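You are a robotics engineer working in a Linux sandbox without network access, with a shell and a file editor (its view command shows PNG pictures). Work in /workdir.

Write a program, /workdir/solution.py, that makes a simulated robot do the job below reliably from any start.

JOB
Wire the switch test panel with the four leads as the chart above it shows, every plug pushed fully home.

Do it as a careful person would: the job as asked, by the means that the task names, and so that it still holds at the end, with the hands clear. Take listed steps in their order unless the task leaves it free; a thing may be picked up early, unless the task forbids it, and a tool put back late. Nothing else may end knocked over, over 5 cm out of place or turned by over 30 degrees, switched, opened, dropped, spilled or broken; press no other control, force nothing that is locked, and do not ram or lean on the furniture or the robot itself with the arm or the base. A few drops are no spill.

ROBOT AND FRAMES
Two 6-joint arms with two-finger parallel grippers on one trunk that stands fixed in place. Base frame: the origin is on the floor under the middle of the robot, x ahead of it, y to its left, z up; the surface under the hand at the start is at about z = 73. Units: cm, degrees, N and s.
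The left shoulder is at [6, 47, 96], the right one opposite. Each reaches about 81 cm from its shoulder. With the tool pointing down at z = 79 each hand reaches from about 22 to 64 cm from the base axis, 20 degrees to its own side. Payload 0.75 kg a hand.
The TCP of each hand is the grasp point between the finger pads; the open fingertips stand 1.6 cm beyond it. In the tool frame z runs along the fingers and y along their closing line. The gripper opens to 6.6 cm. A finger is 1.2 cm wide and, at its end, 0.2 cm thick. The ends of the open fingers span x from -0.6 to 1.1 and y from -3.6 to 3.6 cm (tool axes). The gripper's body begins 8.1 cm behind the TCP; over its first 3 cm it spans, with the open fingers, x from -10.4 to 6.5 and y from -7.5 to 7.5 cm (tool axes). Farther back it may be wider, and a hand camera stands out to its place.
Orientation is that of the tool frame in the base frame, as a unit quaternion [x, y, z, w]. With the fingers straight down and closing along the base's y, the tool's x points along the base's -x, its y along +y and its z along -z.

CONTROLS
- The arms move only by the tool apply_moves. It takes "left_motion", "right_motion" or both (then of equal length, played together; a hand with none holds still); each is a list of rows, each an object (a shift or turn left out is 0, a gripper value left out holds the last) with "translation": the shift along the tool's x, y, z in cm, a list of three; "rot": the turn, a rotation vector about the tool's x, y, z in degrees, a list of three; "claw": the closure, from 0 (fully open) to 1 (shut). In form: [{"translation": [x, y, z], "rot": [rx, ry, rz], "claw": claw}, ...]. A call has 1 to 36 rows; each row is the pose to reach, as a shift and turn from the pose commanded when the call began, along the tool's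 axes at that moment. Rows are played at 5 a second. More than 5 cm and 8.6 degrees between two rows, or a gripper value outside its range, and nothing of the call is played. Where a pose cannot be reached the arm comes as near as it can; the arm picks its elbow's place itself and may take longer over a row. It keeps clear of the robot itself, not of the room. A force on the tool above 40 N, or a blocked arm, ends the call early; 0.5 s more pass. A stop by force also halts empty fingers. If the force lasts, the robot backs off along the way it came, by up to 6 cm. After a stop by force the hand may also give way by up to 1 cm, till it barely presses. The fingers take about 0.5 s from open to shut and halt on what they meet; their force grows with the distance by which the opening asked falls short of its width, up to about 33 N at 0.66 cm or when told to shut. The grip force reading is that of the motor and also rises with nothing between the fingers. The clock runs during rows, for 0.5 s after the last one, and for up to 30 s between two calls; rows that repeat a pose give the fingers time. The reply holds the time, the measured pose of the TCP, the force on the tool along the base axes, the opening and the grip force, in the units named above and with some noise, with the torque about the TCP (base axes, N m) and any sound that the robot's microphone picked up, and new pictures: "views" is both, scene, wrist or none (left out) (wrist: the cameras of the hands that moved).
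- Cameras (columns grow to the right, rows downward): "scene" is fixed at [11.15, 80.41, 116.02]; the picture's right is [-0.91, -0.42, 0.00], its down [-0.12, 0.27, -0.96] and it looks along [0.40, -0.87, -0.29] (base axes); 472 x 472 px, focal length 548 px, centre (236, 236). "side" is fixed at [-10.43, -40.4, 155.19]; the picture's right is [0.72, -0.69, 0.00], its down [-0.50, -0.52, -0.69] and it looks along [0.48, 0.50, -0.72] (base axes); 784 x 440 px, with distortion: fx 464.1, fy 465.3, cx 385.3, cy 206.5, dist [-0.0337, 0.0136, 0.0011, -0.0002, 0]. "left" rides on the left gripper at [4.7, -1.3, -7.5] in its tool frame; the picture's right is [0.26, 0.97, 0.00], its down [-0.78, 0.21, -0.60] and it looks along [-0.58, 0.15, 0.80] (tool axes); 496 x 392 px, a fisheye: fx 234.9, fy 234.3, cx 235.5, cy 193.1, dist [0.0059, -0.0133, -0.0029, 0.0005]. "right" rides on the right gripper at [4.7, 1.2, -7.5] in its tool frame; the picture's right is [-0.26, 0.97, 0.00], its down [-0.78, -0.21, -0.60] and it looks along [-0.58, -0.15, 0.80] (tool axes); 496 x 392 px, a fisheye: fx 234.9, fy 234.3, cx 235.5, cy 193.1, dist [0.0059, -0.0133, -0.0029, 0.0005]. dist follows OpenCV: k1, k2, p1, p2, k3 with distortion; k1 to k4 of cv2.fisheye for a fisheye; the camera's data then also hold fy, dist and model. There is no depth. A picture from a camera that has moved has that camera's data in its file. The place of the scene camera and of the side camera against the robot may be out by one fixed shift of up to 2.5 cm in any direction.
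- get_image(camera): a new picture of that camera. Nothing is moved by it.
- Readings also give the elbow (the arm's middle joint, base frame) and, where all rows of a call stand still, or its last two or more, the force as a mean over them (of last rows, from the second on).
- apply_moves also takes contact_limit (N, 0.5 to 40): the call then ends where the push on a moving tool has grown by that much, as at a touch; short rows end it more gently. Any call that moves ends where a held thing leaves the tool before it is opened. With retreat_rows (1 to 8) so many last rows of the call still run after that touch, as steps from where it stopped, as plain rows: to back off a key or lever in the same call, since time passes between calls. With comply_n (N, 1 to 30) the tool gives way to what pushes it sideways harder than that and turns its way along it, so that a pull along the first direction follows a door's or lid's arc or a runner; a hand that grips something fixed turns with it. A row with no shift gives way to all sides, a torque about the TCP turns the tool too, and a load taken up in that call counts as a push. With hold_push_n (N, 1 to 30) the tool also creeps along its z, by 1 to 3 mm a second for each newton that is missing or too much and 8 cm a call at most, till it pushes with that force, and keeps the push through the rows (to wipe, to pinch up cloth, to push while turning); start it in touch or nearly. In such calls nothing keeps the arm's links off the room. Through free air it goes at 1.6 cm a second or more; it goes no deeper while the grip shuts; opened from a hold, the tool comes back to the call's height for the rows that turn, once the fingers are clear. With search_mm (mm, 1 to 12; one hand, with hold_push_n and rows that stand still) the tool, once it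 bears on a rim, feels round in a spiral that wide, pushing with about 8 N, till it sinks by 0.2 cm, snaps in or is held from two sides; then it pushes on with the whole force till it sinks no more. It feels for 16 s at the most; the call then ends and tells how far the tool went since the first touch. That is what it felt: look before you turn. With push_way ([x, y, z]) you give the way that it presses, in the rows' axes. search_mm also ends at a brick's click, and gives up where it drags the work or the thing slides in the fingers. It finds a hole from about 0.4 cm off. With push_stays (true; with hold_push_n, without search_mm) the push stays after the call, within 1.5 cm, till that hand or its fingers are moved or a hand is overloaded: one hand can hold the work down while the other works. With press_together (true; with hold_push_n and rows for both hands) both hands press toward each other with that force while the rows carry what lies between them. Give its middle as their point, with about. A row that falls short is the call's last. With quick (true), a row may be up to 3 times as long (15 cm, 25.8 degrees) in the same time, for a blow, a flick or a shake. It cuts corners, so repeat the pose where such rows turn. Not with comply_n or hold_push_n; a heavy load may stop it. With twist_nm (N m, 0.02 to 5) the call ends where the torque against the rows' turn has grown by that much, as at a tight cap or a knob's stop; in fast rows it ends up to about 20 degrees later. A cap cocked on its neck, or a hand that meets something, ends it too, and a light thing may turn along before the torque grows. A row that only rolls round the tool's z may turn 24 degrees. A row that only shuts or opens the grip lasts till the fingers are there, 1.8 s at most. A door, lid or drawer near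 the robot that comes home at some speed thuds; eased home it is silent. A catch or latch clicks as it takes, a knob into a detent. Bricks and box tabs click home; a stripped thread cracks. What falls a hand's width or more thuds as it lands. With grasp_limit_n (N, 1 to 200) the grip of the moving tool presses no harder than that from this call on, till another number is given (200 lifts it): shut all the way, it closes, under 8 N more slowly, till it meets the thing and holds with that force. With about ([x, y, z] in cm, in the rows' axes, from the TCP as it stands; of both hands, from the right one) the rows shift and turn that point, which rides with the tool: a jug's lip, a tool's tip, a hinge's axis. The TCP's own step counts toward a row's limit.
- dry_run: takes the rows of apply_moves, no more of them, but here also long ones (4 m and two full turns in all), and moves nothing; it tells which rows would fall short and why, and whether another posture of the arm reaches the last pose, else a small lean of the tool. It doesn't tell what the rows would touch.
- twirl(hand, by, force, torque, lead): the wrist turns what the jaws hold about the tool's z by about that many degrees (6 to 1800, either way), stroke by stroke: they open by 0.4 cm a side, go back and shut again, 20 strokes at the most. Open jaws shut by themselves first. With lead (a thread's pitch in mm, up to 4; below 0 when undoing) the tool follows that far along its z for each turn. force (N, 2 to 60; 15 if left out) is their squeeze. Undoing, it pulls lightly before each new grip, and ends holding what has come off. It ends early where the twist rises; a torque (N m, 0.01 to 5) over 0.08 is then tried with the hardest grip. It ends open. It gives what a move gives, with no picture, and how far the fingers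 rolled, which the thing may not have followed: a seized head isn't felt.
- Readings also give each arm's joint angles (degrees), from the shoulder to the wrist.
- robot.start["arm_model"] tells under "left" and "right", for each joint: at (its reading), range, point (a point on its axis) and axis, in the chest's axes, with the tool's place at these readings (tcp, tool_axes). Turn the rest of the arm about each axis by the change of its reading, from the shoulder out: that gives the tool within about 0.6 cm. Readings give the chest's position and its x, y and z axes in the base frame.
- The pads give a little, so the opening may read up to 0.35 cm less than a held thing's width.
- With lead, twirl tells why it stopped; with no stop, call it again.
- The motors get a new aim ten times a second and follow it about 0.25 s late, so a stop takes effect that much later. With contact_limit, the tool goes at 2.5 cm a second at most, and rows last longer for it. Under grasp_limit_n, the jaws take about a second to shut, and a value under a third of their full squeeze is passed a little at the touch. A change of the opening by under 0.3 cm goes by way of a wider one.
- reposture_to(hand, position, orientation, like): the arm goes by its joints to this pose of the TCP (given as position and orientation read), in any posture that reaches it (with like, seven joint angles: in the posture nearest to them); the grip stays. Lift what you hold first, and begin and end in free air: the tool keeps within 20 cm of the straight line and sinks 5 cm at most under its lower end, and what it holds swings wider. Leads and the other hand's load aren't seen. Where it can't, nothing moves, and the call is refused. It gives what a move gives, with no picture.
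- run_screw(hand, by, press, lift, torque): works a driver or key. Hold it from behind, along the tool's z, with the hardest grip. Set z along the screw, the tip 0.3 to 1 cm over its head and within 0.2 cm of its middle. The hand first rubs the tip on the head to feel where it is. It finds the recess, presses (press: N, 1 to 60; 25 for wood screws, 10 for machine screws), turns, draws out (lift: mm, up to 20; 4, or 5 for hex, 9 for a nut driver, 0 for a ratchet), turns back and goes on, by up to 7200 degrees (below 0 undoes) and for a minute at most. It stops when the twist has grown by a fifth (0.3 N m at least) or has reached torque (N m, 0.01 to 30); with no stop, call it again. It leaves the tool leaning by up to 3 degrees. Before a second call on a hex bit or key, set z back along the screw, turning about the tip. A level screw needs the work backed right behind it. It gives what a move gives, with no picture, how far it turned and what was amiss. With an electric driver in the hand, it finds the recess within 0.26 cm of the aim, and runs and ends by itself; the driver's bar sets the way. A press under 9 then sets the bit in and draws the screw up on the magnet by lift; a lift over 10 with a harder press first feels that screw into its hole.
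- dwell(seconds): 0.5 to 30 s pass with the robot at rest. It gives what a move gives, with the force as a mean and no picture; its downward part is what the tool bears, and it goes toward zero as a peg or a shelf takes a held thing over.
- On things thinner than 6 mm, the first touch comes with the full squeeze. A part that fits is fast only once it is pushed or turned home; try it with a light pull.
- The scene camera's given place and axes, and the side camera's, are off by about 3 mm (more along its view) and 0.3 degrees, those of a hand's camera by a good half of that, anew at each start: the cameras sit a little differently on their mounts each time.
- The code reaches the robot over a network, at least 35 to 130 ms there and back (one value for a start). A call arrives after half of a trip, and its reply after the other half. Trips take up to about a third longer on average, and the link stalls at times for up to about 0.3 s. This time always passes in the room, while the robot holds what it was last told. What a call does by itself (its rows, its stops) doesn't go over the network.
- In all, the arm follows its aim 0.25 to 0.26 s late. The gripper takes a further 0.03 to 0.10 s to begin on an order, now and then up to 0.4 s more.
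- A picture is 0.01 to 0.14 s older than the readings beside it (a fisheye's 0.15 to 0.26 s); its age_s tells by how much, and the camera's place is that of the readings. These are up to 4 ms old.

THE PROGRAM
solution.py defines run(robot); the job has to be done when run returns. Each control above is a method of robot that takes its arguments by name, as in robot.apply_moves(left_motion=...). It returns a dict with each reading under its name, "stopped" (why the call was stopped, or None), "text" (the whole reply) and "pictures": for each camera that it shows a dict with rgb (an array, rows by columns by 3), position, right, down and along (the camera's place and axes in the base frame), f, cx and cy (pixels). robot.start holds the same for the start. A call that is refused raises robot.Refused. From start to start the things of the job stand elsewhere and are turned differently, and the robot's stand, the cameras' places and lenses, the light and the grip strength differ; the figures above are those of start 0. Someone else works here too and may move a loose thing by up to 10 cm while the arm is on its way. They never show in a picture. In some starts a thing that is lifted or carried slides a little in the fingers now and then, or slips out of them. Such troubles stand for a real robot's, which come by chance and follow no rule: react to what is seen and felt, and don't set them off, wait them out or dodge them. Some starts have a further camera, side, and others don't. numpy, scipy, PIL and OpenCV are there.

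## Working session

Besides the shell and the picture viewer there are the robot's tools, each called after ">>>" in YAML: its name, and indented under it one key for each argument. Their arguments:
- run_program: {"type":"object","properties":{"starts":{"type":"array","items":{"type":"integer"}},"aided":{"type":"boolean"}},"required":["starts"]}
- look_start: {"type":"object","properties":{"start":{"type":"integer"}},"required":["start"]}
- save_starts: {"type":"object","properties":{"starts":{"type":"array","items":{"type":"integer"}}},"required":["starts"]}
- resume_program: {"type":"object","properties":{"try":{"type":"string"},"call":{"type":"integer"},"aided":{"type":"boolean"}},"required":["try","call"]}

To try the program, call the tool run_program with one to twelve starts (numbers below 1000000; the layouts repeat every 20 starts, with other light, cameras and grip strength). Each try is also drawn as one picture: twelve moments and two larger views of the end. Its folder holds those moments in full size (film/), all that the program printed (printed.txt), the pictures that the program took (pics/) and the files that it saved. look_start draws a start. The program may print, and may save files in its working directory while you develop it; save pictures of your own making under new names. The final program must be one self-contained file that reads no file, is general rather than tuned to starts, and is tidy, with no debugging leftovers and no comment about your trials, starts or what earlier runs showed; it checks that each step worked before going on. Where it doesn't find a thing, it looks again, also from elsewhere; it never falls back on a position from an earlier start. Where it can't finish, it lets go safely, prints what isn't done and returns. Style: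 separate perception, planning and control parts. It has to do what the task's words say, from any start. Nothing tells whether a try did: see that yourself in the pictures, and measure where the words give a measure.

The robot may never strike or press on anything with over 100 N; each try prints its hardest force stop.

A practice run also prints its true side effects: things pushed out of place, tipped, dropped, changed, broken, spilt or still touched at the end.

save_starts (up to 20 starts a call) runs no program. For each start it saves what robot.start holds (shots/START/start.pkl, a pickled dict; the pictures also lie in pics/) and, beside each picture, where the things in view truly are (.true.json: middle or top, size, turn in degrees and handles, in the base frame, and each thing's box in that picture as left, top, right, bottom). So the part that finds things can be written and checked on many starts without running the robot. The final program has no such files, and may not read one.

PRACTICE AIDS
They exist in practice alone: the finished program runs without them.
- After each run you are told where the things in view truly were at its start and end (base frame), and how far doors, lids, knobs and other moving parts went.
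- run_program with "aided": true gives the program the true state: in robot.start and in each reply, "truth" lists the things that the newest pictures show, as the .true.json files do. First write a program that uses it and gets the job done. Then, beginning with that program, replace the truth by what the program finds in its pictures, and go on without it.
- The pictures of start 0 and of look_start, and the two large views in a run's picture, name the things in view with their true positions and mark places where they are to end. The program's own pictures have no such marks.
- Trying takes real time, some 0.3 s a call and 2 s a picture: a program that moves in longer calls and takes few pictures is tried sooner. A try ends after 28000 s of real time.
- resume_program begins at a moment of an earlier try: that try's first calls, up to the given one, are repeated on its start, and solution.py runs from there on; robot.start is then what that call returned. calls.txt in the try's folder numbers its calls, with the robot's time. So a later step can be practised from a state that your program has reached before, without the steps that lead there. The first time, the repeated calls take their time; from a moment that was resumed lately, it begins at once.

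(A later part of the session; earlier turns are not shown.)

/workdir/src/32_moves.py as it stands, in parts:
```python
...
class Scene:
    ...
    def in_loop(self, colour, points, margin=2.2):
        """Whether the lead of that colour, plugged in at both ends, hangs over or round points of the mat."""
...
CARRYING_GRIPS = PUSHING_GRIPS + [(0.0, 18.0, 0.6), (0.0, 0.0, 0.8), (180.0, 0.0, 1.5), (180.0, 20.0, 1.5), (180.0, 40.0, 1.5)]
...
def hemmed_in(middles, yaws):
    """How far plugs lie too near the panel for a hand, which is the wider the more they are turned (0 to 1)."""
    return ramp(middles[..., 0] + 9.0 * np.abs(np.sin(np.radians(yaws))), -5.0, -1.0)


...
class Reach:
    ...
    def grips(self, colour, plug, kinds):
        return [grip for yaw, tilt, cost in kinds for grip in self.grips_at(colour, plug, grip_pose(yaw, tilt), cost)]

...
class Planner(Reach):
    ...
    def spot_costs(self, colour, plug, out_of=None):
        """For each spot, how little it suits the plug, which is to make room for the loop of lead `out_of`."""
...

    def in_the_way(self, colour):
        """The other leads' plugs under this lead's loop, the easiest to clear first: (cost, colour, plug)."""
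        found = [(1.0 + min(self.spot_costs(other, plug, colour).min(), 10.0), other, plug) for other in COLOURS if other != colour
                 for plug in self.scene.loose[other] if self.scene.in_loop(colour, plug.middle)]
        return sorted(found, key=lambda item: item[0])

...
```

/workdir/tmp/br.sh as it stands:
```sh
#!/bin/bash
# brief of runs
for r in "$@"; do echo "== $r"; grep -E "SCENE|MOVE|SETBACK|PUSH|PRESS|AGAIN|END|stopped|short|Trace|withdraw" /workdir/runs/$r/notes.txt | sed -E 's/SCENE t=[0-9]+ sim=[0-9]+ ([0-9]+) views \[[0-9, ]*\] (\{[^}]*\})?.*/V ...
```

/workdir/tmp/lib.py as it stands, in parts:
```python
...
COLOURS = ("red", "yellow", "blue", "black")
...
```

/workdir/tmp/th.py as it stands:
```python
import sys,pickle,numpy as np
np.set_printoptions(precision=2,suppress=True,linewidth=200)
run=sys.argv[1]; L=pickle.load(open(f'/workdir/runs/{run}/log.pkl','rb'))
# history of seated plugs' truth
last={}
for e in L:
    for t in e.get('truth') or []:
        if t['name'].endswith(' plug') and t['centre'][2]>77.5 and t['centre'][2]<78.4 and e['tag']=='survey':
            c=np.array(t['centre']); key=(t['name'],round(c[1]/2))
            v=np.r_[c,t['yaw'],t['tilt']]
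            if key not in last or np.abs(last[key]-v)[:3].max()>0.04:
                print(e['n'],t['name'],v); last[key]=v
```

```bash
cd /workdir && python - <<'EOF'
def sub(path,a,b,n=1):
    s=open(path).read(); assert s.count(a)==n,(path,a,s.count(a)); open(path,'w').write(s.replace(a,b))
M='src/32_moves.py'
sub(M,'''    def in_the_way(self, colour):
        """The other leads' plugs under this lead's loop, the easiest to clear first: (cost, colour, plug)."""
        found = [(1.0 + min(self.spot_costs(other, plug, colour).min(), 10.0), other, plug) for other in COLOURS if other != colour
                 for plug in self.scene.loose[other] if self.scene.in_loop(colour, plug.middle)]
''','''    def blocks(self, colour, other, plug):
        """Whether a plug of the lead `other` lies under this lead's loop, or near it where only its cable can be taken."""
        if self.scene.in_loop(colour, plug.middle):
            return True
        near = self.scene.in_loop(colour, plug.middle, 8.0) and hemmed_in(plug.middle, plug.yaw) > 0.5
        return near and not self.grips(other, plug, CARRYING_GRIPS)

    def in_the_way(self, colour):
        """The other leads' plugs that block this lead, the easiest to clear first: (cost, colour, plug)."""
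        found = [(1.0 + min(self.spot_costs(other, plug, colour).min(), 10.0), other, plug) for other in COLOURS if other != colour
                 for plug in self.scene.loose[other] if self.blocks(colour, other, plug)]
''')
EOF
./build.sh tmp/hook.py && cd tmp && python rp.py 017_start47:8 017_start63:8 | cut -c1-200; time python sim.py 7,3 | cut -c1-200; ./br.sh 017_start63 017_start42 | cut -c1-150
```

```text
017_start47:8 []
   red [-13.21  -6.22   0.69] -10 [('l', 40, '', 3.2, ''), ('l', 40, '', 3.2, ''), ('r', 40, '', 3.2, ''), ('r', 40, '', 3.2, ''), ('l', 33, '', 3.2, ''), ('l', 33, '', 3.2, ''), ('r', 33, '', 3.2, ''
   red [-14.37 -12.97   0.68] -10 [('r', 40, '', 3.2, ''), ('r', 40, '', 3.2, ''), ('r', 33, '', 3.2, ''), ('r', 33, '', 3.2, ''), ('r', 46, '', 3.2, ''), ('r', 46, '', 3.2, ''), ('r', 18, '', 3.2, ''
   yellow [-16.8   16.32   0.78] 24 [('l', 40, '', 3.2, 'F'), ('l', 40, '', 3.2, 'F'), ('l', 33, '', 1.9, ''), ('l', 33, '', 1.9, ''), ('l', 46, '', 3.2, 'F'), ('l', 46, '', 3.2, 'F'), ('l', 18, '', 1
   yellow [-19.71  22.54   0.74] 25 [('l', 40, '', 3.2, 'F'), ('l', 40, '', 3.2, 'F'), ('l', 33, '', 3.2, 'F'), ('l', 33, '', 3.2, 'F'), ('l', 46, '', 3.2, 'F'), ('l', 46, '', 3.2, 'F'), ('l', 18, '',
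   blue [-10.18 -20.66   0.71] 13 [('r', 40, '', 3.2, ''), ('r', 40, '', 3.2, ''), ('r', 33, '', 3.2, ''), ('r', 33, '', 3.2, ''), ('r', 46, '', 3.2, ''), ('r', 46, '', 3.2, ''), ('r', 18, '', 3.2, ''
   blue [ -8.78 -27.32   0.72] 13 [('r', 40, '', 3.2, ''), ('r', 40, '', 3.2, ''), ('r', 33, '', 3.2, ''), ('r', 33, '', 3.2, ''), ('r', 46, '', 3.2, ''), ('r', 46, '', 3.2, '')] spots 4927
   black [-6.73 22.03  0.55] 38 [('l', 40, '', 3.2, ''), ('l', 40, '', 3.2, ''), ('l', 33, '', 3.2, ''), ('l', 33, '', 3.2, ''), ('l', 46, '', 3.2, ''), ('l', 46, '', 3.2, ''), ('l', 0, 'rev', 3.2, ''
   black [-2.35 16.74  0.6 ] 36 [] spots 4762
   red [-13.21  -6.22] -10 right tilt 40  open 3.2   cost 2.9 -> (array([-20.5,   4. ]), 20) 4.1
017_start63:8 []
   red [-14.9   -8.67   0.68] 10 [('l', 40, '', 3.2, ''), ('l', 40, '', 3.2, ''), ('r', 40, '', 3.2, ''), ('r', 40, '', 3.2, ''), ('l', 33, '', 3.2, ''), ('l', 33, '', 3.2, ''), ('r', 33, '', 3.2, '')
   red [-16.08  -1.9    0.7 ] 12 [('l', 40, '', 1.9, ''), ('l', 40, '', 1.9, ''), ('r', 40, '', 1.9, ''), ('r', 40, '', 1.9, ''), ('l', 33, '', 3.2, ''), ('l', 33, '', 3.2, ''), ('r', 33, '', 3.2, '')
   yellow [-5.84 20.48  0.64] 35 [('l', 40, '', 3.2, ''), ('l', 40, '', 3.2, ''), ('l', 33, '', 3.2, ''), ('l', 33, '', 3.2, ''), ('l', 46, '', 3.2, ''), ('l', 46, '', 3.2, '')] spots 5028
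   yellow [-9.79 26.05  0.63] 36 [('l', 40, '', 3.2, ''), ('l', 40, '', 3.2, ''), ('l', 33, '', 3.2, ''), ('l', 33, '', 3.2, ''), ('l', 46, '', 3.2, ''), ('l', 46, '', 3.2, ''), ('l', 18, '', 3.2, '')
   blue [-13.38 -20.84   0.79] 20 [('r', 40, '', 3.2, ''), ('r', 40, '', 3.2, ''), ('r', 33, '', 3.2, ''), ('r', 33, '', 3.2, ''), ('r', 46, '', 3.2, ''), ('r', 46, '', 3.2, ''), ('r', 18, '', 3.2, ''
   blue [-11.09 -27.22   0.82] 21 [('r', 40, '', 3.2, ''), ('r', 40, '', 3.2, ''), ('r', 33, '', 3.2, ''), ('r', 33, '', 3.2, ''), ('r', 46, '', 3.2, ''), ('r', 46, '', 3.2, ''), ('r', 18, '', 3.2, ''
   black [-6.94  5.77  0.49] 38 [('l', 40, '', 3.2, ''), ('l', 40, '', 3.2, ''), ('l', 33, '', 3.2, ''), ('l', 33, '', 3.2, ''), ('l', 46, '', 3.2, ''), ('l', 46, '', 3.2, '')] spots 5092
   black [-2.74  0.38  0.6 ] 35 [('r', 46, '', 3.2, ''), ('r', 46, '', 3.2, '')] spots 4949
   blue [-13.38 -20.84] 20 right tilt 40  open 3.2   cost 2.5 -> (array([-20.5, -16. ]), 60) 4.6
7 14 moves 27s rdR(-20,4,20):3 buR(-18,-6,40):5X buR>5:4 buR>3:4 bakL(-25,-14,-80):14Td11X bakR>7:6 bakR>6:2 yloL(-22,10,0):4 rdL(-13,16,60):6d1 rdL>1:4 rdLC(-12,20,40):5 rdL>0:2 yloL>2:4 yloL>4:3
3 16 moves 36s buR(-14,-28,0):4 buR(-18,-14,0):2 bakR(-20,-22,-60):9d3X bakR>6:3 bakR>7:2 rdL(-18,10,20):2 yloL(-8,2,-20):4 yloL>2:2 yloL>4:3 rdL(-18,18,40):4 rdL>1:2 rdL>0:2 buR(-13,-8,0):4 buR>5:4 b
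== 017_start63
 |V6   
[8] blue [-13.38 -20.84] 20 right tilt 40  cost 2.5 -> (([-20.5, -16. ]), 60)
[23] blue [-11.07 -27.09] 14 right tilt 40  cost 2.1 -> (([-14.5, -30. ]), 0)
[38] black [-2.8 0.3] 36 right tilt 46  cost 9.2 -> (([-13., -22.]), -60)
[53] black [-6.44 4.88] 67 right tilt 40  cost 5.0 -> 6 ok(0.0)
[95] black [-12.86 -23.45] -40 right tilt 40  cost 1.4 -> 7 no[124] ok(0.0)
[153] red [-16.1 -1.95] 10 left tilt 40  cost 2.3 -> (([-19., 8.]), 20)
[169] yellow [-5.78 20.48] 35 left tilt 40  cost 4.5 -> (([-8.5, 6. ]), -20)
[185] yellow [-9.69 25.56] 44 left tilt 40  cost 3.1 -> 2 no[211] ok(0.0)
[240] yellow [-7.19 3.95] -19 left tilt 40  cost 2.6 -> 4 ok(0.0)
[276] red [-15.04 -7.84] -17 left tilt 40  cost 4.2 -> (([-14.5, 12. ]), 100)
[294] red [-19.69 10.02] 102 left tilt -20 rev  CABLE cost 6.7 -> (([-20.5, 20. ]), 40)
[309] red [-14.38 13.22] 32 left tilt 40  cost 1.9 -> 1 ok(0.0)
[349] red [-19.59 23.17] 85 left tilt 5  CABLE cost 5.3 -> (([-16., 24.]), 80)
[365] red [-15.91 24.02] 80 left tilt 40  FOULED cost 5.8 -> 0 ok(0.0)
[405] blue [-20.28 -15.89] 49 right tilt 40  cost 4.4 -> (([-17.5, -4. ]), 40)
[407] ! ["right hand out of reach, approached as far as the arm can: row 3 (row 3: the arm would meet the robot's body; short by 0.9 cm and 0.0 degree
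[407] short True [-0.41 4. -1.87 -4. -2.58 4. ]
[408] ! ["right hand out of reach, approached as far as the arm can: row 1 (row 1: the arm would meet the robot's body; short by 1.7 cm and 0.0 degree
[408] short True [-1.48 4. -3.07 -4. -4. 4. ]
[412] ! ["right hand out of reach, approached as far as the arm can: row 4 (row 4: the arm would meet the robot's body; short by 0.5 cm and 0.0 degree
[412] short False [0. 0. 0. 0. 0. 0.]
[412] SETBACK the right arm didn't get there (out of reach) 
[413] withdraw the right arm didn't get there (out of reach)
[420] blue [-20.34 -15.85] 49 right tilt 33  cost 5.7 -> (([-17.5, -4. ]), 40)
[435] blue [-14.13 -29. ] -40 right tilt 40  cost 3.9 -> 5
[436] ! ["right hand out of reach, approached as far as the arm can: row 20 (row 20: the arm can't take that pose from this posture; short by 0.6 cm a
[436] short False [ 0.02 0.01 -0.04 -2.66 0.02 2.64]
[436] SETBACK the right arm didn't get there (out of reach) 
[443] blue [-14.11 -29.01] -40 right tilt 40  cost 5.9 -> 5 ok(0.0)
[478] blue [-17.13 -0.98] 73 right tilt 40  cost 2.8 -> (([-19., 6.]), 80)
[493] blue [-18.88 6.09] 85 left tilt 46 open 1.9 cost 5.6 -> 3 ok(0.0)
[531] MOVE none
[531] END t=1805
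== 017_start42
 |V6   
[8] yellow [-14.9 18. ] -21 left tilt 40  cost 3.0 -> (([-14.5, 10. ]), 0)
[24] yellow [-12.36 23.61] 22 left tilt 40  cost 1.6 -> (([-20.5, 14. ]), 40)
[40] red [ -3. -13.61] 13 right tilt 46  cost 14.3 -> (([-13., -10.]), -40)
[55] red [-11.9 -10.22] -54 left tilt 40  cost 10.6 -> (([-25., 6.]), -140)
[72] red [-8.54 -3.35] -72 left tilt 30  CABLE cost 11.5 -> (([-13., 18.]), -40)
[80] SETBACK the left arm has no safe way 
[81] withdraw the left arm has no safe way
[88] red [-12.32 18.11] -22 left tilt 33  cost 5.5 -> 0 ok(0.0)
[125] red [-26.37 7.14] -85 left tilt 27  CABLE cost 6.8 -> (([-25., 18.]), -120)
[140] red [-25.17 19.16] -129 left tilt 40  cost 1.9 -> 1 ok(0.0)
[175] blue [-10.38 -20.63] -27 right tilt 40  cost 3.3 -> (([-10., -10.]), 0)
[190] blue [-13.03 -25.63] -41 right tilt 40  cost 1.7 -> (([-10., -28.]), 0)
[205] black [-4.77 -0.91] 20 right tilt 40  cost 5.5 -> (([-17.5, -20. ]), -60)
[220] black [-7.36 5.12] 35 right tilt 40  cost 2.8 -> 6 ok(0.0)
[263] black [-17.12 -22.59] -70 right tilt 40  cost 1.6 -> 7 ok(0.0)
[298] yellow [-14.75 9.22] 31 right tilt 40  cost 2.6 -> 4 no[322] no[340] no[360] no[391]
[393] PRESS ('yellow', 4, 0.0, (0.19623859027240087)) ok(0.0)
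[411] yellow [-19.34 13.76] 88 left tilt 5  CABLE cost 5.8 -> (([-20.5, 10. ]), 80)
[426] yellow [-20.43 9.99] 90 left tilt 40  cost 2.9 -> 2 ok(0.0)
[463] blue [ -9.93 -10.94] 35 right tilt 40  cost 3.9 -> (([-19., -2.]), 60)
[471] SETBACK the right arm has no safe way 
[472] withdraw the right arm has no safe way
[479] blue [ -9.55 -27.49] -36 right tilt 40 open 1.9 cost 3.5 -> 5 ok(0.0)
[518] blue [-18.6 -0.36] 79 right tilt 40  cost 3.2 -> 3 ok(15.0)
[558] MOVE none
[558] END t=1825
real	1m4.286s
user	1m2.731s
sys	0m2.216s
```

>>> run_program:
  starts: [64,45,66,54,55,57,58,59,67,69,73,60]
  aided: true

```text
start 64: the program ran to its end; ended at 1321 s after 825 calls; force stops 3, the hardest at 40 N; side effects: none; picture: runs/018_start64/film.png
truly, at the start (base frame, cm): red test lead middle [31.6, -7.9, 73.3]; red plug middle [40.5, -1.8, 73.6], turned -73.0 degrees; red plug middle [42.4, -8.3, 73.6], turned -73.0 degrees; yellow test lead middle [30.6, 24.1, 73.3]; yellow plug middle [40.5, 28.4, 73.6], turned -85.0 degrees; yellow plug middle [41.1, 21.7, 73.6], turned -85.0 degrees; blue test lead middle [32.5, -17.0, 73.3]; blue plug middle [42.2, -12.4, 73.6], turned -83.0 degrees; blue plug middle [43.1, -19.2, 73.6], turned -83.0 degrees; black test lead middle [35.2, 9.0, 73.3]; black plug middle [45.9, 9.5, 73.6], turned -106.0 degrees; black plug middle [44.1, 2.9, 73.6], turned -106.0 degrees
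truly, at the end (base frame, cm): red test lead middle [43.9, 22.2, 75.6]; red plug middle [53.6, 27.0, 78.0], turned -89.0 degrees; red plug middle [53.6, 17.5, 78.0], turned -89.0 degrees; yellow test lead middle [44.0, 4.8, 76.1]; yellow plug middle [53.6, 12.0, 78.0], turned -90.0 degrees; yellow plug middle [53.6, -2.5, 78.0], turned -91.0 degrees; blue test lead middle [44.0, -0.7, 76.2]; blue plug middle [53.6, 6.5, 78.0], turned -89.0 degrees; blue plug middle [53.6, -8.0, 78.0], turned -90.0 degrees; black test lead middle [43.7, -18.2, 76.1]; black plug middle [53.6, -13.5, 78.0], turned -90.0 degrees; black plug middle [53.6, -23.0, 78.0], turned -90.0 degrees; thumb nut middle [53.0, 60.0, 73.6], turned -90.0 degrees
Trying again: the left arm didn't get there (out of reach).
Trying again: the right arm didn't get there (out of reach).
All four leads are plugged in as the chart shows.

start 45: the program ran to its end; ended at 1170 s after 602 calls; force stops 0; side effects: none; picture: runs/018_start45/film.png
truly, at the start (base frame, cm): red test lead middle [36.5, -1.4, 73.3]; red plug middle [47.1, 0.3, 73.6], turned -99.0 degrees; red plug middle [46.1, -6.4, 73.6], turned -99.0 degrees; yellow test lead middle [34.6, 32.2, 73.3]; yellow plug middle [45.2, 30.2, 73.6], turned -119.0 degrees; yellow plug middle [41.8, 24.2, 73.6], turned -119.0 degrees; blue test lead middle [25.7, -15.7, 73.3]; blue plug middle [35.7, -19.7, 73.6], turned -130.0 degrees; blue plug middle [31.4, -24.9, 73.6], turned -130.0 degrees; black test lead middle [35.5, 21.6, 73.3]; black plug middle [45.6, 17.9, 73.6], turned -129.0 degrees; black plug middle [41.3, 12.6, 73.6], turned -129.0 degrees
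truly, at the end (base frame, cm): red test lead middle [38.8, 22.2, 75.7]; red plug middle [48.6, 27.0, 78.0], turned -90.0 degrees; red plug middle [48.6, 17.5, 78.0], turned -90.0 degrees; yellow test lead middle [39.1, 4.7, 76.0]; yellow plug middle [48.6, 12.0, 78.0], turned -90.0 degrees; yellow plug middle [48.6, -2.5, 78.0], turned -90.0 degrees; blue test lead middle [39.0, -0.8, 76.2]; blue plug middle [48.6, 6.4, 78.0], turned -89.0 degrees; blue plug middle [48.6, -8.0, 78.0], turned -90.0 degrees; black test lead middle [38.8, -18.1, 75.9]; black plug middle [48.6, -13.5, 78.0], turned -90.0 degrees; black plug middle [48.6, -23.0, 78.0], turned -90.0 degrees; thumb nut middle [48.0, 60.0, 73.6], turned -90.0 degrees
Trying again: the left arm didn't get there (out of reach).
All four leads are plugged in as the chart shows.

start 66: the program ran to its end; ended at 1286 s after 674 calls; force stops 3, the hardest at 40 N; side effects: none; picture: runs/018_start66/film.png
truly, at the start (base frame, cm): red test lead middle [33.4, -6.4, 73.3]; red plug middle [44.1, -6.2, 73.6], turned -107.0 degrees; red plug middle [42.1, -12.7, 73.6], turned -107.0 degrees; yellow test lead middle [25.7, 32.6, 73.3]; yellow plug middle [36.2, 30.3, 73.6], turned -121.0 degrees; yellow plug middle [32.7, 24.5, 73.6], turned -121.0 degrees; blue test lead middle [27.0, -28.3, 73.3]; blue plug middle [35.5, -21.7, 73.6], turned -71.0 degrees; blue plug middle [37.8, -28.1, 73.6], turned -71.0 degrees; black test lead middle [25.6, 3.4, 73.3]; black plug middle [34.1, 10.1, 73.6], turned -70.0 degrees; black plug middle [36.4, 3.7, 73.6], turned -70.0 degrees
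truly, at the end (base frame, cm): red test lead middle [38.8, 22.4, 75.8]; red plug middle [48.6, 27.0, 78.0], turned -90.0 degrees; red plug middle [48.6, 17.5, 78.0], turned -90.0 degrees; yellow test lead middle [38.9, 4.8, 76.2]; yellow plug middle [48.6, 12.0, 78.0], turned -89.0 degrees; yellow plug middle [48.4, -2.5, 78.0], turned -91.0 degrees; blue test lead middle [39.1, -0.6, 75.9]; blue plug middle [48.6, 6.5, 78.0], turned -89.0 degrees; blue plug middle [48.6, -7.9, 78.0], turned -92.0 degrees; black test lead middle [38.8, -18.2, 75.8]; black plug middle [48.6, -13.5, 78.0], turned -90.0 degrees; black plug middle [48.6, -23.0, 78.0], turned -91.0 degrees; thumb nut middle [48.0, 60.0, 73.6], turned -90.0 degrees; thumb nut middle [54.5, 60.0, 73.6], turned -90.0 degrees
Trying again: the left arm didn't get there (out of reach).
All four leads are plugged in as the chart shows.

start 54: the program ran to its end; ended at 1339 s after 686 calls; force stops 4, the hardest at 40 N; side effects: none; picture: runs/018_start54/film.png
truly, at the start (base frame, cm): red test lead middle [37.0, -11.4, 73.3]; red plug middle [45.1, -4.3, 73.6], turned -67.0 degrees; red plug middle [47.7, -10.5, 73.6], turned -67.0 degrees; yellow test lead middle [41.3, 30.7, 73.3]; yellow plug middle [51.4, 34.3, 73.6], turned -88.0 degrees; yellow plug middle [51.6, 27.5, 73.6], turned -88.0 degrees; blue test lead middle [29.3, -24.8, 73.3]; blue plug middle [37.0, -17.3, 73.6], turned -64.0 degrees; blue plug middle [40.0, -23.4, 73.6], turned -64.0 degrees; black test lead middle [39.4, 11.2, 73.3]; black plug middle [48.3, 17.2, 73.6], turned -75.0 degrees; black plug middle [50.1, 10.6, 73.6], turned -75.0 degrees
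truly, at the end (base frame, cm): red test lead middle [43.7, 22.2, 75.9]; red plug middle [53.6, 27.0, 78.0], turned -90.0 degrees; red plug middle [53.6, 17.5, 78.0], turned -90.0 degrees; yellow test lead middle [44.0, 4.7, 76.0]; yellow plug middle [53.6, 12.0, 78.0], turned -90.0 degrees; yellow plug middle [53.6, -2.5, 78.0], turned -90.0 degrees; blue test lead middle [44.1, -0.7, 75.9]; blue plug middle [53.6, 6.5, 78.0], turned -90.0 degrees; blue plug middle [53.6, -8.0, 78.0], turned -91.0 degrees; black test lead middle [43.7, -18.2, 76.0]; black plug middle [53.6, -13.5, 78.0], turned -90.0 degrees; black plug middle [53.6, -23.0, 78.0], turned -90.0 degrees; thumb nut middle [53.0, 60.0, 73.6], turned -90.0 degrees
Trying again: the left arm didn't get there (out of reach).
All four leads are plugged in as the chart shows.

start 55: the program ran to its end; ended at 1876 s after 829 calls; force stops 3, the hardest at 40 N; side effects: none; picture: runs/018_start55/film.png
truly, at the start (base frame, cm): red test lead middle [38.6, -7.8, 73.3]; red plug middle [47.1, -3.9, 73.6], turned -66.0 degrees; red plug middle [49.8, -10.2, 73.7], turned -67.0 degrees; yellow test lead middle [29.6, 29.8, 73.3]; yellow plug middle [40.0, 27.1, 73.6], turned -123.0 degrees; yellow plug middle [36.3, 21.4, 73.6], turned -123.0 degrees; blue test lead middle [24.8, -11.5, 73.3]; blue plug middle [35.0, -8.1, 73.7], turned -90.0 degrees; blue plug middle [35.0, -14.9, 73.6], turned -90.0 degrees; black test lead middle [30.8, 8.7, 73.3]; black plug middle [41.3, 10.7, 73.6], turned -98.0 degrees; black plug middle [40.4, 3.9, 73.6], turned -98.0 degrees
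truly, at the end (base frame, cm): red test lead middle [49.9, 15.8, 77.1]; red plug middle [53.5, 26.9, 78.0], turned 92.0 degrees; red plug middle [53.5, 17.5, 78.0], turned 93.0 degrees; yellow test lead middle [44.3, 4.5, 76.2]; yellow plug middle [52.7, 5.1, 74.6], turned -126.0 degrees; yellow plug middle [53.4, -2.5, 78.0], turned -90.0 degrees; blue test lead middle [48.3, 3.5, 77.0]; blue plug middle [53.6, 6.5, 78.0], turned 91.0 degrees; blue plug middle [53.3, -7.9, 78.0], turned -92.0 degrees; black test lead middle [43.8, -18.2, 75.7]; black plug middle [53.6, -13.5, 78.0], turned -90.0 degrees; black plug middle [53.6, -23.0, 78.0], turned -90.0 degrees; thumb nut middle [53.0, 60.0, 73.6], turned -90.0 degrees
Trying again: the left arm didn't get there (stopped in row 23 (left hand): the force on the tool passed its limit at 40 N (the readings are from after the stop); the commanded pose is now the measured one).
Trying again: the blue plug slipped out of the fingers.
Trying again: the yellow plug slipped out of the fingers.
Trying again: the left arm didn't get there (stopped in row 7 (left hand): the force on the tool passed its limit at 40 N (the readings are from after the stop); the commanded pose is now the measured one).
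Stopped: no way was found to the remaining plugs.
Not done: 1 yellow plug(s) not plugged in

start 57: the program ran to its end; ended at 1088 s after 596 calls; force stops 1, the hardest at 40 N; side effects: none; picture: runs/018_start57/film.png
truly, at the start (base frame, cm): red test lead middle [35.4, -9.9, 73.3]; red plug middle [43.6, -2.9, 73.6], turned -68.0 degrees; red plug middle [46.2, -9.2, 73.6], turned -68.0 degrees; yellow test lead middle [27.6, 21.5, 73.3]; yellow plug middle [38.4, 22.0, 73.6], turned -106.0 degrees; yellow plug middle [36.5, 15.4, 73.6], turned -106.0 degrees; blue test lead middle [36.5, -23.2, 73.3]; blue plug middle [47.3, -22.3, 73.6], turned -104.0 degrees; blue plug middle [45.7, -29.0, 73.6], turned -104.0 degrees; black test lead middle [35.5, 7.1, 73.3]; black plug middle [44.2, 13.5, 73.6], turned -72.0 degrees; black plug middle [46.2, 7.0, 73.6], turned -72.0 degrees
truly, at the end (base frame, cm): red test lead middle [38.7, 17.2, 76.0]; red plug middle [48.6, 22.0, 78.0], turned -90.0 degrees; red plug middle [48.6, 12.5, 78.0], turned -90.0 degrees; yellow test lead middle [39.0, -0.3, 76.2]; yellow plug middle [48.6, 7.0, 78.0], turned -90.0 degrees; yellow plug middle [48.6, -7.5, 78.0], turned -90.0 degrees; blue test lead middle [39.1, -5.7, 76.0]; blue plug middle [48.6, 1.5, 78.0], turned -90.0 degrees; blue plug middle [48.6, -13.0, 78.0], turned -90.0 degrees; black test lead middle [38.9, -23.3, 75.7]; black plug middle [48.6, -18.5, 78.0], turned -90.0 degrees; black plug middle [48.6, -28.0, 78.0], turned -91.0 degrees; thumb nut middle [48.0, 55.0, 73.6], turned -90.0 degrees; thumb nut middle [54.5, 55.0, 73.6], turned -90.0 degrees; contact bridge middle [52.5, 61.4, 73.5], turned -104.0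 degrees
All four leads are plugged in as the chart shows.

start 58: the program ran to its end; ended at 1140 s after 598 calls; force stops 4, the hardest at 40 N; side effects: none; picture: runs/018_start58/film.png
truly, at the start (base frame, cm): red test lead middle [34.0, 9.1, 73.3]; red plug middle [45.2, 10.2, 73.6], turned -111.0 degrees; red plug middle [42.7, 3.9, 73.6], turned -111.0 degrees; yellow test lead middle [27.3, 35.7, 73.3]; yellow plug middle [35.5, 42.6, 73.6], turned -68.0 degrees; yellow plug middle [38.0, 36.3, 73.6], turned -68.0 degrees; blue test lead middle [31.9, -15.8, 73.3]; blue plug middle [40.9, -9.8, 73.6], turned -75.0 degrees; blue plug middle [42.7, -16.4, 73.6], turned -75.0 degrees; black test lead middle [26.3, 15.8, 73.3]; black plug middle [36.2, 20.1, 73.6], turned -85.0 degrees; black plug middle [36.8, 13.3, 73.6], turned -85.0 degrees
truly, at the end (base frame, cm): red test lead middle [38.8, 33.5, 76.6]; red plug middle [48.6, 27.5, 78.0], turned 90.0 degrees; red plug middle [48.6, 37.0, 78.0], turned 90.0 degrees; yellow test lead middle [39.0, 14.7, 76.1]; yellow plug middle [48.6, 22.0, 78.0], turned -89.0 degrees; yellow plug middle [48.6, 7.5, 78.0], turned -90.0 degrees; blue test lead middle [39.1, 9.3, 75.8]; blue plug middle [48.6, 16.5, 78.0], turned -89.0 degrees; blue plug middle [48.6, 2.0, 78.0], turned -90.0 degrees; black test lead middle [38.7, -8.2, 76.0]; black plug middle [48.6, -3.5, 78.0], turned -90.0 degrees; black plug middle [48.6, -13.0, 78.0], turned -90.0 degrees; rubber stamp middle [30.0, -74.8, 93.9], turned 180.0 degrees; ink pad middle [17.0, -77.8, 90.8], turned -180.0 degrees
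All four leads are plugged in as the chart shows.

start 59: the program ran to its end; ended at 1269 s after 650 calls; force stops 3, the hardest at 40 N; side effects: none; picture: runs/018_start59/film.png
truly, at the start (base frame, cm): red test lead middle [38.5, 2.2, 73.3]; red plug middle [46.9, 8.9, 73.6], turned -70.0 degrees; red plug middle [49.3, 2.5, 73.6], turned -70.0 degrees; yellow test lead middle [38.6, 28.8, 73.3]; yellow plug middle [46.4, 36.1, 73.6], turned -65.0 degrees; yellow plug middle [49.3, 30.0, 73.6], turned -65.0 degrees; blue test lead middle [40.6, -12.5, 73.3]; blue plug middle [51.1, -10.3, 73.6], turned -97.0 degrees; blue plug middle [50.4, -17.1, 73.6], turned -97.0 degrees; black test lead middle [34.4, 19.7, 73.4]; black plug middle [43.5, 25.4, 73.7], turned -76.0 degrees; black plug middle [45.3, 18.7, 73.6], turned -77.0 degrees
truly, at the end (base frame, cm): red test lead middle [43.8, 32.2, 75.7]; red plug middle [53.6, 37.0, 78.0], turned -90.0 degrees; red plug middle [53.6, 27.5, 78.0], turned -90.0 degrees; yellow test lead middle [44.1, 14.7, 76.1]; yellow plug middle [53.6, 22.0, 78.0], turned -89.0 degrees; yellow plug middle [53.6, 7.5, 78.0], turned -90.0 degrees; blue test lead middle [44.1, 9.2, 75.8]; blue plug middle [53.6, 16.5, 78.0], turned -90.0 degrees; blue plug middle [53.6, 2.0, 78.0], turned -90.0 degrees; black test lead middle [43.7, -8.3, 76.1]; black plug middle [53.6, -3.5, 78.0], turned -90.0 degrees; black plug middle [53.6, -13.0, 78.0], turned -90.0 degrees; rubber stamp middle [35.0, -74.8, 93.9], turned 180.0 degrees; ink pad middle [22.0, -77.8, 90.8], turned -180.0 degrees
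All four leads are plugged in as the chart shows.

start 67: the program ran to its end; ended at 1474 s after 857 calls; force stops 2, the hardest at 40 N; side effects: none; picture: runs/018_start67/film.png
truly, at the start (base frame, cm): red test lead middle [31.3, -5.8, 73.3]; red plug middle [42.0, -4.3, 73.6], turned -100.0 degrees; red plug middle [40.8, -11.0, 73.6], turned -100.0 degrees; yellow test lead middle [27.7, 17.2, 73.3]; yellow plug middle [35.5, 24.5, 73.6], turned -66.0 degrees; yellow plug middle [38.4, 18.3, 73.6], turned -65.0 degrees; blue test lead middle [35.8, -24.1, 73.3]; blue plug middle [45.1, -18.6, 73.6], turned -78.0 degrees; blue plug middle [46.5, -25.3, 73.6], turned -78.0 degrees; black test lead middle [42.4, 15.2, 73.3]; black plug middle [48.4, 24.2, 73.6], turned -52.0 degrees; black plug middle [52.6, 18.8, 73.6], turned -52.0 degrees
truly, at the end (base frame, cm): red test lead middle [43.7, 22.2, 76.0]; red plug middle [53.6, 27.0, 78.0], turned -90.0 degrees; red plug middle [53.6, 17.5, 78.0], turned -90.0 degrees; yellow test lead middle [44.1, 4.8, 76.1]; yellow plug middle [53.6, 12.0, 78.0], turned -90.0 degrees; yellow plug middle [53.6, -2.5, 78.0], turned -90.0 degrees; blue test lead middle [44.1, -0.8, 75.9]; blue plug middle [53.6, 6.5, 78.0], turned -91.0 degrees; blue plug middle [53.6, -8.0, 78.0], turned -90.0 degrees; black test lead middle [43.8, -18.1, 75.8]; black plug middle [53.6, -13.5, 78.0], turned -90.0 degrees; black plug middle [53.6, -23.0, 78.0], turned -90.0 degrees; thumb nut middle [53.0, 60.0, 73.6], turned -90.0 degrees
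Trying again: the left arm didn't get there (out of reach).
Trying again: the left arm didn't get there (out of reach).
Trying again: the left arm didn't get there (out of reach).
All four leads are plugged in as the chart shows.

start 69: the program ran to its end; ended at 1642 s after 789 calls; force stops 2, the hardest at 40 N; side effects: none; picture: runs/018_start69/film.png
truly, at the start (base frame, cm): red test lead middle [29.4, -6.2, 73.3]; red plug middle [37.0, 1.4, 73.6], turned -63.0 degrees; red plug middle [40.1, -4.7, 73.6], turned -63.0 degrees; yellow test lead middle [41.6, 18.5, 73.4]; yellow plug middle [50.5, 24.8, 73.6], turned -74.0 degrees; yellow plug middle [52.3, 18.2, 73.6], turned -73.0 degrees; blue test lead middle [40.8, -31.6, 73.2]; blue plug middle [47.4, -23.1, 73.6], turned -56.0 degrees; blue plug middle [51.2, -28.8, 73.6], turned -56.0 degrees; black test lead middle [34.2, 13.3, 73.3]; black plug middle [45.1, 12.9, 73.7], turned -111.0 degrees; black plug middle [42.5, 6.6, 73.6], turned -111.0 degrees
truly, at the end (base frame, cm): red test lead middle [46.4, 22.9, 80.0]; red plug middle [53.6, 27.0, 78.0], turned -90.0 degrees; red plug middle [53.6, 17.5, 78.0], turned 90.0 degrees; yellow test lead middle [44.2, 4.8, 75.8]; yellow plug middle [53.6, 12.0, 78.0], turned -90.0 degrees; yellow plug middle [53.6, -2.5, 78.0], turned -90.0 degrees; blue test lead middle [44.2, -0.8, 75.7]; blue plug middle [53.6, 6.5, 78.0], turned -90.0 degrees; blue plug middle [53.6, -8.0, 78.0], turned -90.0 degrees; black test lead middle [44.4, -17.0, 76.2]; black plug middle [53.6, -13.5, 78.0], turned -90.0 degrees; black plug middle [53.6, -23.0, 78.0], turned -90.0 degrees; thumb nut middle [53.0, 60.0, 73.6], turned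 -90.0 degrees
Trying again: the black plug is no longer where it was.
Trying again: the black plug is no longer where it was.
Trying again: the black plug is no longer where it was.
Trying again: the black plug is no longer where it was.
Trying again: the left arm didn't get there (out of reach).
All four leads are plugged in as the chart shows.

start 73: the program ran to its end; ended at 1412 s after 680 calls; force stops 2, the hardest at 40 N; side effects: none; picture: runs/018_start73/film.png
truly, at the start (base frame, cm): red test lead middle [29.5, -0.6, 73.3]; red plug middle [39.9, 2.1, 73.6], turned -93.0 degrees; red plug middle [39.6, -4.4, 73.6], turned -93.0 degrees; yellow test lead middle [35.4, 28.2, 73.3]; yellow plug middle [45.4, 24.3, 73.6], turned -130.0 degrees; yellow plug middle [41.0, 19.0, 73.6], turned -130.0 degrees; blue test lead middle [40.7, -9.5, 73.3]; blue plug middle [51.5, -9.2, 73.6], turned -107.0 degrees; blue plug middle [49.5, -15.7, 73.6], turned -107.0 degrees; black test lead middle [39.6, 10.1, 73.3]; black plug middle [48.0, 16.8, 73.6], turned -70.0 degrees; black plug middle [50.3, 10.5, 73.6], turned -70.0 degrees
truly, at the end (base frame, cm): red test lead middle [45.2, 19.2, 77.3]; red plug middle [53.6, 27.0, 78.0], turned 90.0 degrees; red plug middle [53.6, 17.5, 78.0], turned 90.0 degrees; yellow test lead middle [44.0, 4.6, 76.2]; yellow plug middle [53.6, 12.0, 78.0], turned -90.0 degrees; yellow plug middle [53.6, -2.5, 78.0], turned -90.0 degrees; blue test lead middle [44.1, -0.8, 76.4]; blue plug middle [53.6, -8.0, 78.0], turned 90.0 degrees; blue plug middle [53.6, 6.5, 78.0], turned 90.0 degrees; black test lead middle [44.5, -16.3, 76.1]; black plug middle [53.6, -13.5, 78.0], turned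 -90.0 degrees; black plug middle [53.6, -23.0, 78.0], turned -90.0 degrees; thumb nut middle [53.0, 60.0, 73.6], turned -90.0 degrees
Trying again: the black plug slipped out of the fingers.
All four leads are plugged in as the chart shows.

start 60: the program ran to its end; ended at 1004 s after 568 calls; force stops 1, the hardest at 40 N; side effects: none; picture: runs/018_start60/film.png
truly, at the start (base frame, cm): red test lead middle [31.7, -7.7, 73.3]; red plug middle [42.5, -7.8, 73.6], turned -109.0 degrees; red plug middle [40.3, -14.3, 73.6], turned -109.0 degrees; yellow test lead middle [36.2, 24.8, 73.3]; yellow plug middle [44.8, 31.3, 73.6], turned -71.0 degrees; yellow plug middle [47.0, 24.9, 73.6], turned -71.0 degrees; blue test lead middle [32.5, -28.1, 73.3]; blue plug middle [40.9, -21.3, 73.6], turned -69.0 degrees; blue plug middle [43.3, -27.7, 73.6], turned -69.0 degrees; black test lead middle [24.2, -1.1, 73.3]; black plug middle [32.1, 6.1, 73.6], turned -65.0 degrees; black plug middle [35.0, 0.1, 73.6], turned -68.0 degrees
truly, at the end (base frame, cm): red test lead middle [38.8, 22.2, 75.8]; red plug middle [48.6, 27.0, 78.0], turned -90.0 degrees; red plug middle [48.6, 17.5, 78.0], turned -90.0 degrees; yellow test lead middle [39.1, 5.7, 76.2]; yellow plug middle [48.6, 12.0, 78.0], turned -90.0 degrees; yellow plug middle [48.6, -2.5, 78.0], turned -90.0 degrees; blue test lead middle [39.1, -0.7, 76.1]; blue plug middle [48.6, 6.5, 78.0], turned -90.0 degrees; blue plug middle [48.6, -8.0, 78.0], turned -91.0 degrees; black test lead middle [38.7, -18.2, 76.1]; black plug middle [48.6, -13.5, 78.0], turned -90.0 degrees; black plug middle [48.6, -23.0, 78.0], turned -90.0 degrees; thumb nut middle [48.0, 60.0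, 73.6], turned -90.0 degrees; thumb nut middle [54.5, 60.0, 73.6], turned -90.0 degrees
All four leads are plugged in as the chart shows.
```

```bash
cd /workdir; tmp/br.sh 018_start55 | cut -c1-170; cd tmp; python th.py 018_start66; n=$(grep -m1 AGAIN ../runs/018_start66/notes.txt | cut -d']' -f1 | tr -d '['); awk -F'[][]' -v n=$n '$2>=n' ../runs/018_start66/notes.txt | cut -c1-300
```

```text
== 018_start55
 |V6   
[8] red [ -5.33 -12.27] 22 right tilt 40  cost 6.7 -> (([-26.5, -14. ]), -100)
[24] black [-14.75 1.96] -8 left tilt 40  cost 7.4 -> (([-17.5, 0. ]), 0)
[39] black [-17.2 -0.16] -8 right tilt 40  cost 7.1 -> (([-14.5, -26. ]), -40)
[55] black [-15.66 2.59] 60 right tilt 40  cost 4.1 -> 6 ok(0.0)
[96] black [-14.07 -26.39] -58 right tilt 40  cost 1.5 -> 7 ok(0.0)
[133] red [-8.46 -4.03] 4 right tilt 40  cost 6.5 -> (([-23.5, 12. ]), 40)
[149] yellow [-18.87 19.65] -32 left tilt 40  cost 3.8 -> (([-8.5, -2. ]), -20) |V12   
[176] yellow [-14.24 23.56] 59 left tilt 40  cost 3.3 -> 2 no[202] ok(0.0)
[232] yellow [-8.37 -1.34] -33 left tilt 40  cost 2.9 -> 4 ok(-15.0)
[267] red [-24.81 -14.35] -56 right tilt 40  cost 3.6 -> (([-19., 6.]), 40)
[282] red [-22.77 12.45] 44 left tilt 40  FOULED cost 6.0 -> 0 ok(0.0)
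[319] red [-17.13 3.36] -49 left tilt 20  CABLE cost 6.6 -> (([-16., 12.]), -60)
[335] red [-15.71 11.62] -65 left tilt 40  FOULED cost 5.4 -> 1 ok(0.0)
[369] blue [-21.12 7.5 ] -91 left tilt 40  cost 3.1 -> (([-19., -4.]), 0)
[384] blue [-9.64 5.1 ] -71 left tilt 18  cost 2.4 -> (([-22., 4.]), 20)
[399] blue [-20.91 1.94] -63 left tilt 40 open 1.9 cost 4.5 -> (([-23.5, -8. ]), -40)
[414] blue [-21.07 13.56] -157 left tilt 40  cost 8.2 -> 5 ok(-28.0)
[449] blue [-16.35 0.37] 179 left tilt 3  CABLE cost 8.3 -> (([-20.5, 2. ]), -140)
[467] yellow [-2.9 7.86] 2 left tilt 46  FOULED cost 9.6 -> (([-11.5, 10. ]), 40) |V12   
[493] blue [-14.92 3.21] -163 left tilt -19 rev  CABLE cost 10.5 -> (([-19., 10.]), 60)
[501] ! ['stopped in row 23 (left hand): the force on the tool passed its limit at 40 N (the readings are from after the stop); the commanded pose is now the measured one
[501] SETBACK the left arm didn't get there (stopped in row 23 (left hand): the force on the tool passed its limit at 40 N (the readings are from after the stop); the com
[503] ! ["left hand out of reach, approached as far as the arm can: row 6 (row 6: the arm can't take that pose from this posture; short by 0.3 cm and 2.0 degrees)"]
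[503] short False [0. 0. 0. 0. 0. 0.]
[505] ! ['left hand out of reach, approached as far as the arm can: row 1 (row 1: joint 6 at its end (1 is at the shoulder); short by 1.4 cm and 3.0 degrees)']
[505] short False [ 0.03 0.04 -0.02 2.35 -0.01 -2.26]
[505] withdraw the left arm didn't get there (out of reach)
[512] blue [-13.03 9.02] -177 left tilt 18  cost 4.2 -> (([-22., -12.]), -80)
[519] ! ['heard: thud, thud', 'stopped in row 26 (left hand): the held thing left the tool; the commanded pose is now the measured one']
[519] SETBACK the blue plug slipped out of the fingers 
[526] blue [-13.02 -2.05] -93 left tilt 40  cost 3.7 -> (([-14.5, -12. ]), -40)
[544] yellow [-3.51 5.43] 8 left tilt 40  FOULED cost 5.7 -> 2 no[571] no[589] no[608] no[629] no[655] no[685]
[687] PRESS ('yellow', 2, 0.0, (0.4875954435903398))
[690] SETBACK the yellow plug slipped out of the fingers 
[691] withdraw the yellow plug slipped out of the fingers |V12   
[708] yellow [-1.92 9.46] 31 left tilt 28  CABLE cost 10.6 -> (([-8.5, 10. ]), 0)
[716] ! ['stopped in row 7 (left hand): the force on the tool passed its limit at 40 N (the readings are from after the stop); the commanded pose is now the measured one'
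[716] SETBACK the left arm didn't get there (stopped in row 7 (left hand): the force on the tool passed its limit at 40 N (the readings are from after the stop); the comm
[720] ! ['stopped in row 1 (left hand): the force on the tool passed its limit at 40 N (the readings are from after the stop); the commanded pose is now the measured one'
[727] yellow [-2.92 8.08] 2 left tilt 30  CABLE cost 9.3 -> (([-8.5, 2. ]), 0) |V12   
[752] blue [-18.15 -3.23] -98 left tilt 40  cost 2.2 -> 3 ok(0.0) |V12   
[797] MOVE none |V12   
[813] MOVE none |V12   
[829] MOVE none
[829] END t=3340
71 red plug [ 48.6  17.5  78.  -91.   90. ]
117 red plug [ 48.6  27.   78.  -90.   91. ]
211 blue plug [ 48.6   6.4  78.  -88.   90. ]
264 blue plug [ 48.6  -8.   78.  -90.   89. ]
343 red plug [ 48.6  27.   77.9 -90.   92. ]
343 yellow plug [ 48.6  12.   77.9 -89.   92. ]
358 yellow plug [ 48.6  12.   78.  -90.   91. ]
358 blue plug [ 48.6   6.5  78.  -89.   90. ]
396 yellow plug [ 48.6  -2.5  78.  -89.   91. ]
448 black plug [ 48.6 -23.   78.  -90.   89. ]
494 black plug [ 48.6 -13.5  78.  -90.   89. ]
669 red plug [ 48.6  27.   78.  -90.   90. ]
669 yellow plug [ 48.4  -2.5  78.  -91.   90. ]
669 blue plug [ 48.6  -7.9  78.  -92.   91. ]
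[499] SCENE t=2024 sim=1084 4 views [0, 1, 2, 3, 4, 5, 6, 7]  
[499] AGAIN ('red', 0, 0.0)
[500]   PRESS ('red', 0, 0.0, 0.0)
[523]    pushed 1.30/.00/-.03 1.36/-.01/-.09 1.36/-.01/-.10 1.38/-.02/-.11 1.38/-.02/-.12 1.39/-.02/-.12 1.39/-.01/-.12 1.44/-.02/-.07 1.48/-.02/-.06 1.58/-.02/-.00 1.61/-.01/.02 1.70/.00/.07 1.74/.00/.07 1.85/-.01/.11 2.01/-.00/.16 2.08/-.01/.14 2.24/-.00/.11 2.30/.00/.11 2.27/.02/.12
[523]   PUSH False roll -1.0 q [ 32.  27. 119. -91.  20. 123.]
[525] AGAIN ('red', 1, 0.0)
[526]   PRESS ('red', 1, 0.0, 0.0)
[542]    ! ['stopped in row 1 (left hand): the force on the tool passed its limit at 40 N (the readings are from after the stop); the commanded pose is now the measured one']
[543]    pushed 1.53/.00/-.01 1.54/.01/-.01 1.54/.00/-.06 1.57/-.01/-.06 1.57/-.00/-.07 1.58/-.01/-.06 1.59/-.01/-.07 1.59/-.01/-.07 1.60/-.00/-.07 1.62/-.01/-.05 1.63/-.01/-.04 1.66/-.00/-.03 1.65/.01/-.03 1.64/.02/-.04
[543]   PUSH False roll 0.0 q [ 44.  34. 105. -68.  29. 110.]
[545] AGAIN ('yellow', 2, 0.0)
[546]   PRESS ('yellow', 2, 0.0, 0.0)
[566]    ! ['stopped in row 1 (left hand): the force on the tool passed its limit at 40 N (the readings are from after the stop); the commanded pose is now the measured one']
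[567]    pushed 1.48/.03/-.02 1.48/.03/-.02 1.49/.04/-.04 1.49/.03/-.04 1.50/.04/-.03 1.50/.05/-.03 1.54/.08/-.03 1.54/.06/-.04 1.54/.07/-.04 1.57/.10/-.03 1.58/.08/-.03 1.58/.08/-.03 1.59/.07/-.03 1.55/.08/-.02 1.52/.08/-.01
[567]   PUSH False roll -0.0 q [ 50.  40.  93. -58.  36. 102.]
[569] AGAIN ('blue', 3, 0.0)
[570]   PRESS ('blue', 3, 0.0, 0.0)
[585]    ! ['stopped in row 1 (left hand): the force on the tool passed its limit at 40 N (the readings are from after the stop); the commanded pose is now the measured one']
[586]    pushed 1.48/.01/.02 1.48/.01/-.01 1.48/.01/-.04 1.49/.01/-.06 1.50/.01/-.06 1.50/.01/-.07 1.52/.01/-.06 1.55/-.01/-.06 1.56/-.02/-.06 1.58/.01/-.04 1.60/.00/-.02 1.62/.05/-.01 1.62/.03/.01 1.60/.03/.01
[586]   PUSH False roll -0.0 q [ 53.  46.  81. -50.  41.  95.]
[589] AGAIN ('yellow', 4, 0.0)
[590]   PRESS ('yellow', 4, 0.0, 0.0)
[614]    pushed 1.51/.03/-.05 1.51/.03/-.05 1.52/.02/-.06 1.53/.02/-.06 1.53/.00/-.04 1.54/-.02/-.04 1.55/-.02/-.04 1.56/-.00/-.04 1.52/-.02/-.03 1.53/-.01/-.03 1.53/-.01/-.03 1.54/-.03/-.03 1.54/-.02/-.02 1.54/-.02/-.02 1.54/-.03/-.02 1.54/-.03/-.02 1.54/-.03/-.02 1.34/-.05/-.13
[614]   PUSH False roll -0.0 q [ 57.  52.  69. -46.  46.  87.]
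[616] AGAIN ('blue', 5, 0.0)
[617]   PRESS ('blue', 5, 0.0, 0.0)
[640]    pushed .82/-.06/-.13 .82/-.07/-.13 .82/-.07/-.13 .83/-.06/-.13 .84/-.07/-.13 .84/-.07/-.13 .85/-.06/-.11 .85/-.05/-.09 .85/-.04/-.07 .86/-.03/-.06 .87/-.02/-.05 .87/-.01/-.04 .87/-.01/-.04 .90/-.04/-.02 .90/-.04/-.01 .90/-.04/-.01 .81/-.10/.04
[640]   PUSH False roll -0.0 q [ 53.  44.  85. -50.  39.  93.]
[642] AGAIN ('black', 7, 0.0)
[643]   PRESS ('black', 7, 0.0, 0.0)
[666]    pushed 1.10/.03/-.09 1.11/.03/-.10 1.13/.04/-.09 1.13/.04/-.09 1.12/.04/-.10 1.13/.05/-.10 1.13/.06/-.09 1.14/.04/-.10 1.15/.04/-.09 1.16/.04/-.10 1.20/.01/-.08 1.22/.02/-.08 1.23/.02/-.07 1.24/.02/-.07 1.25/.02/-.06 1.27/.03/-.07 1.21/.03/-.08
[666]   PUSH False roll 0.0 q [ 39.  29. 115. -80.  23. 114.]
[674] SCENE t=2290 sim=1285 4 views [0, 1, 2, 3, 4, 5, 6, 7]  
[674] MOVE none
[674] END t=2290
```

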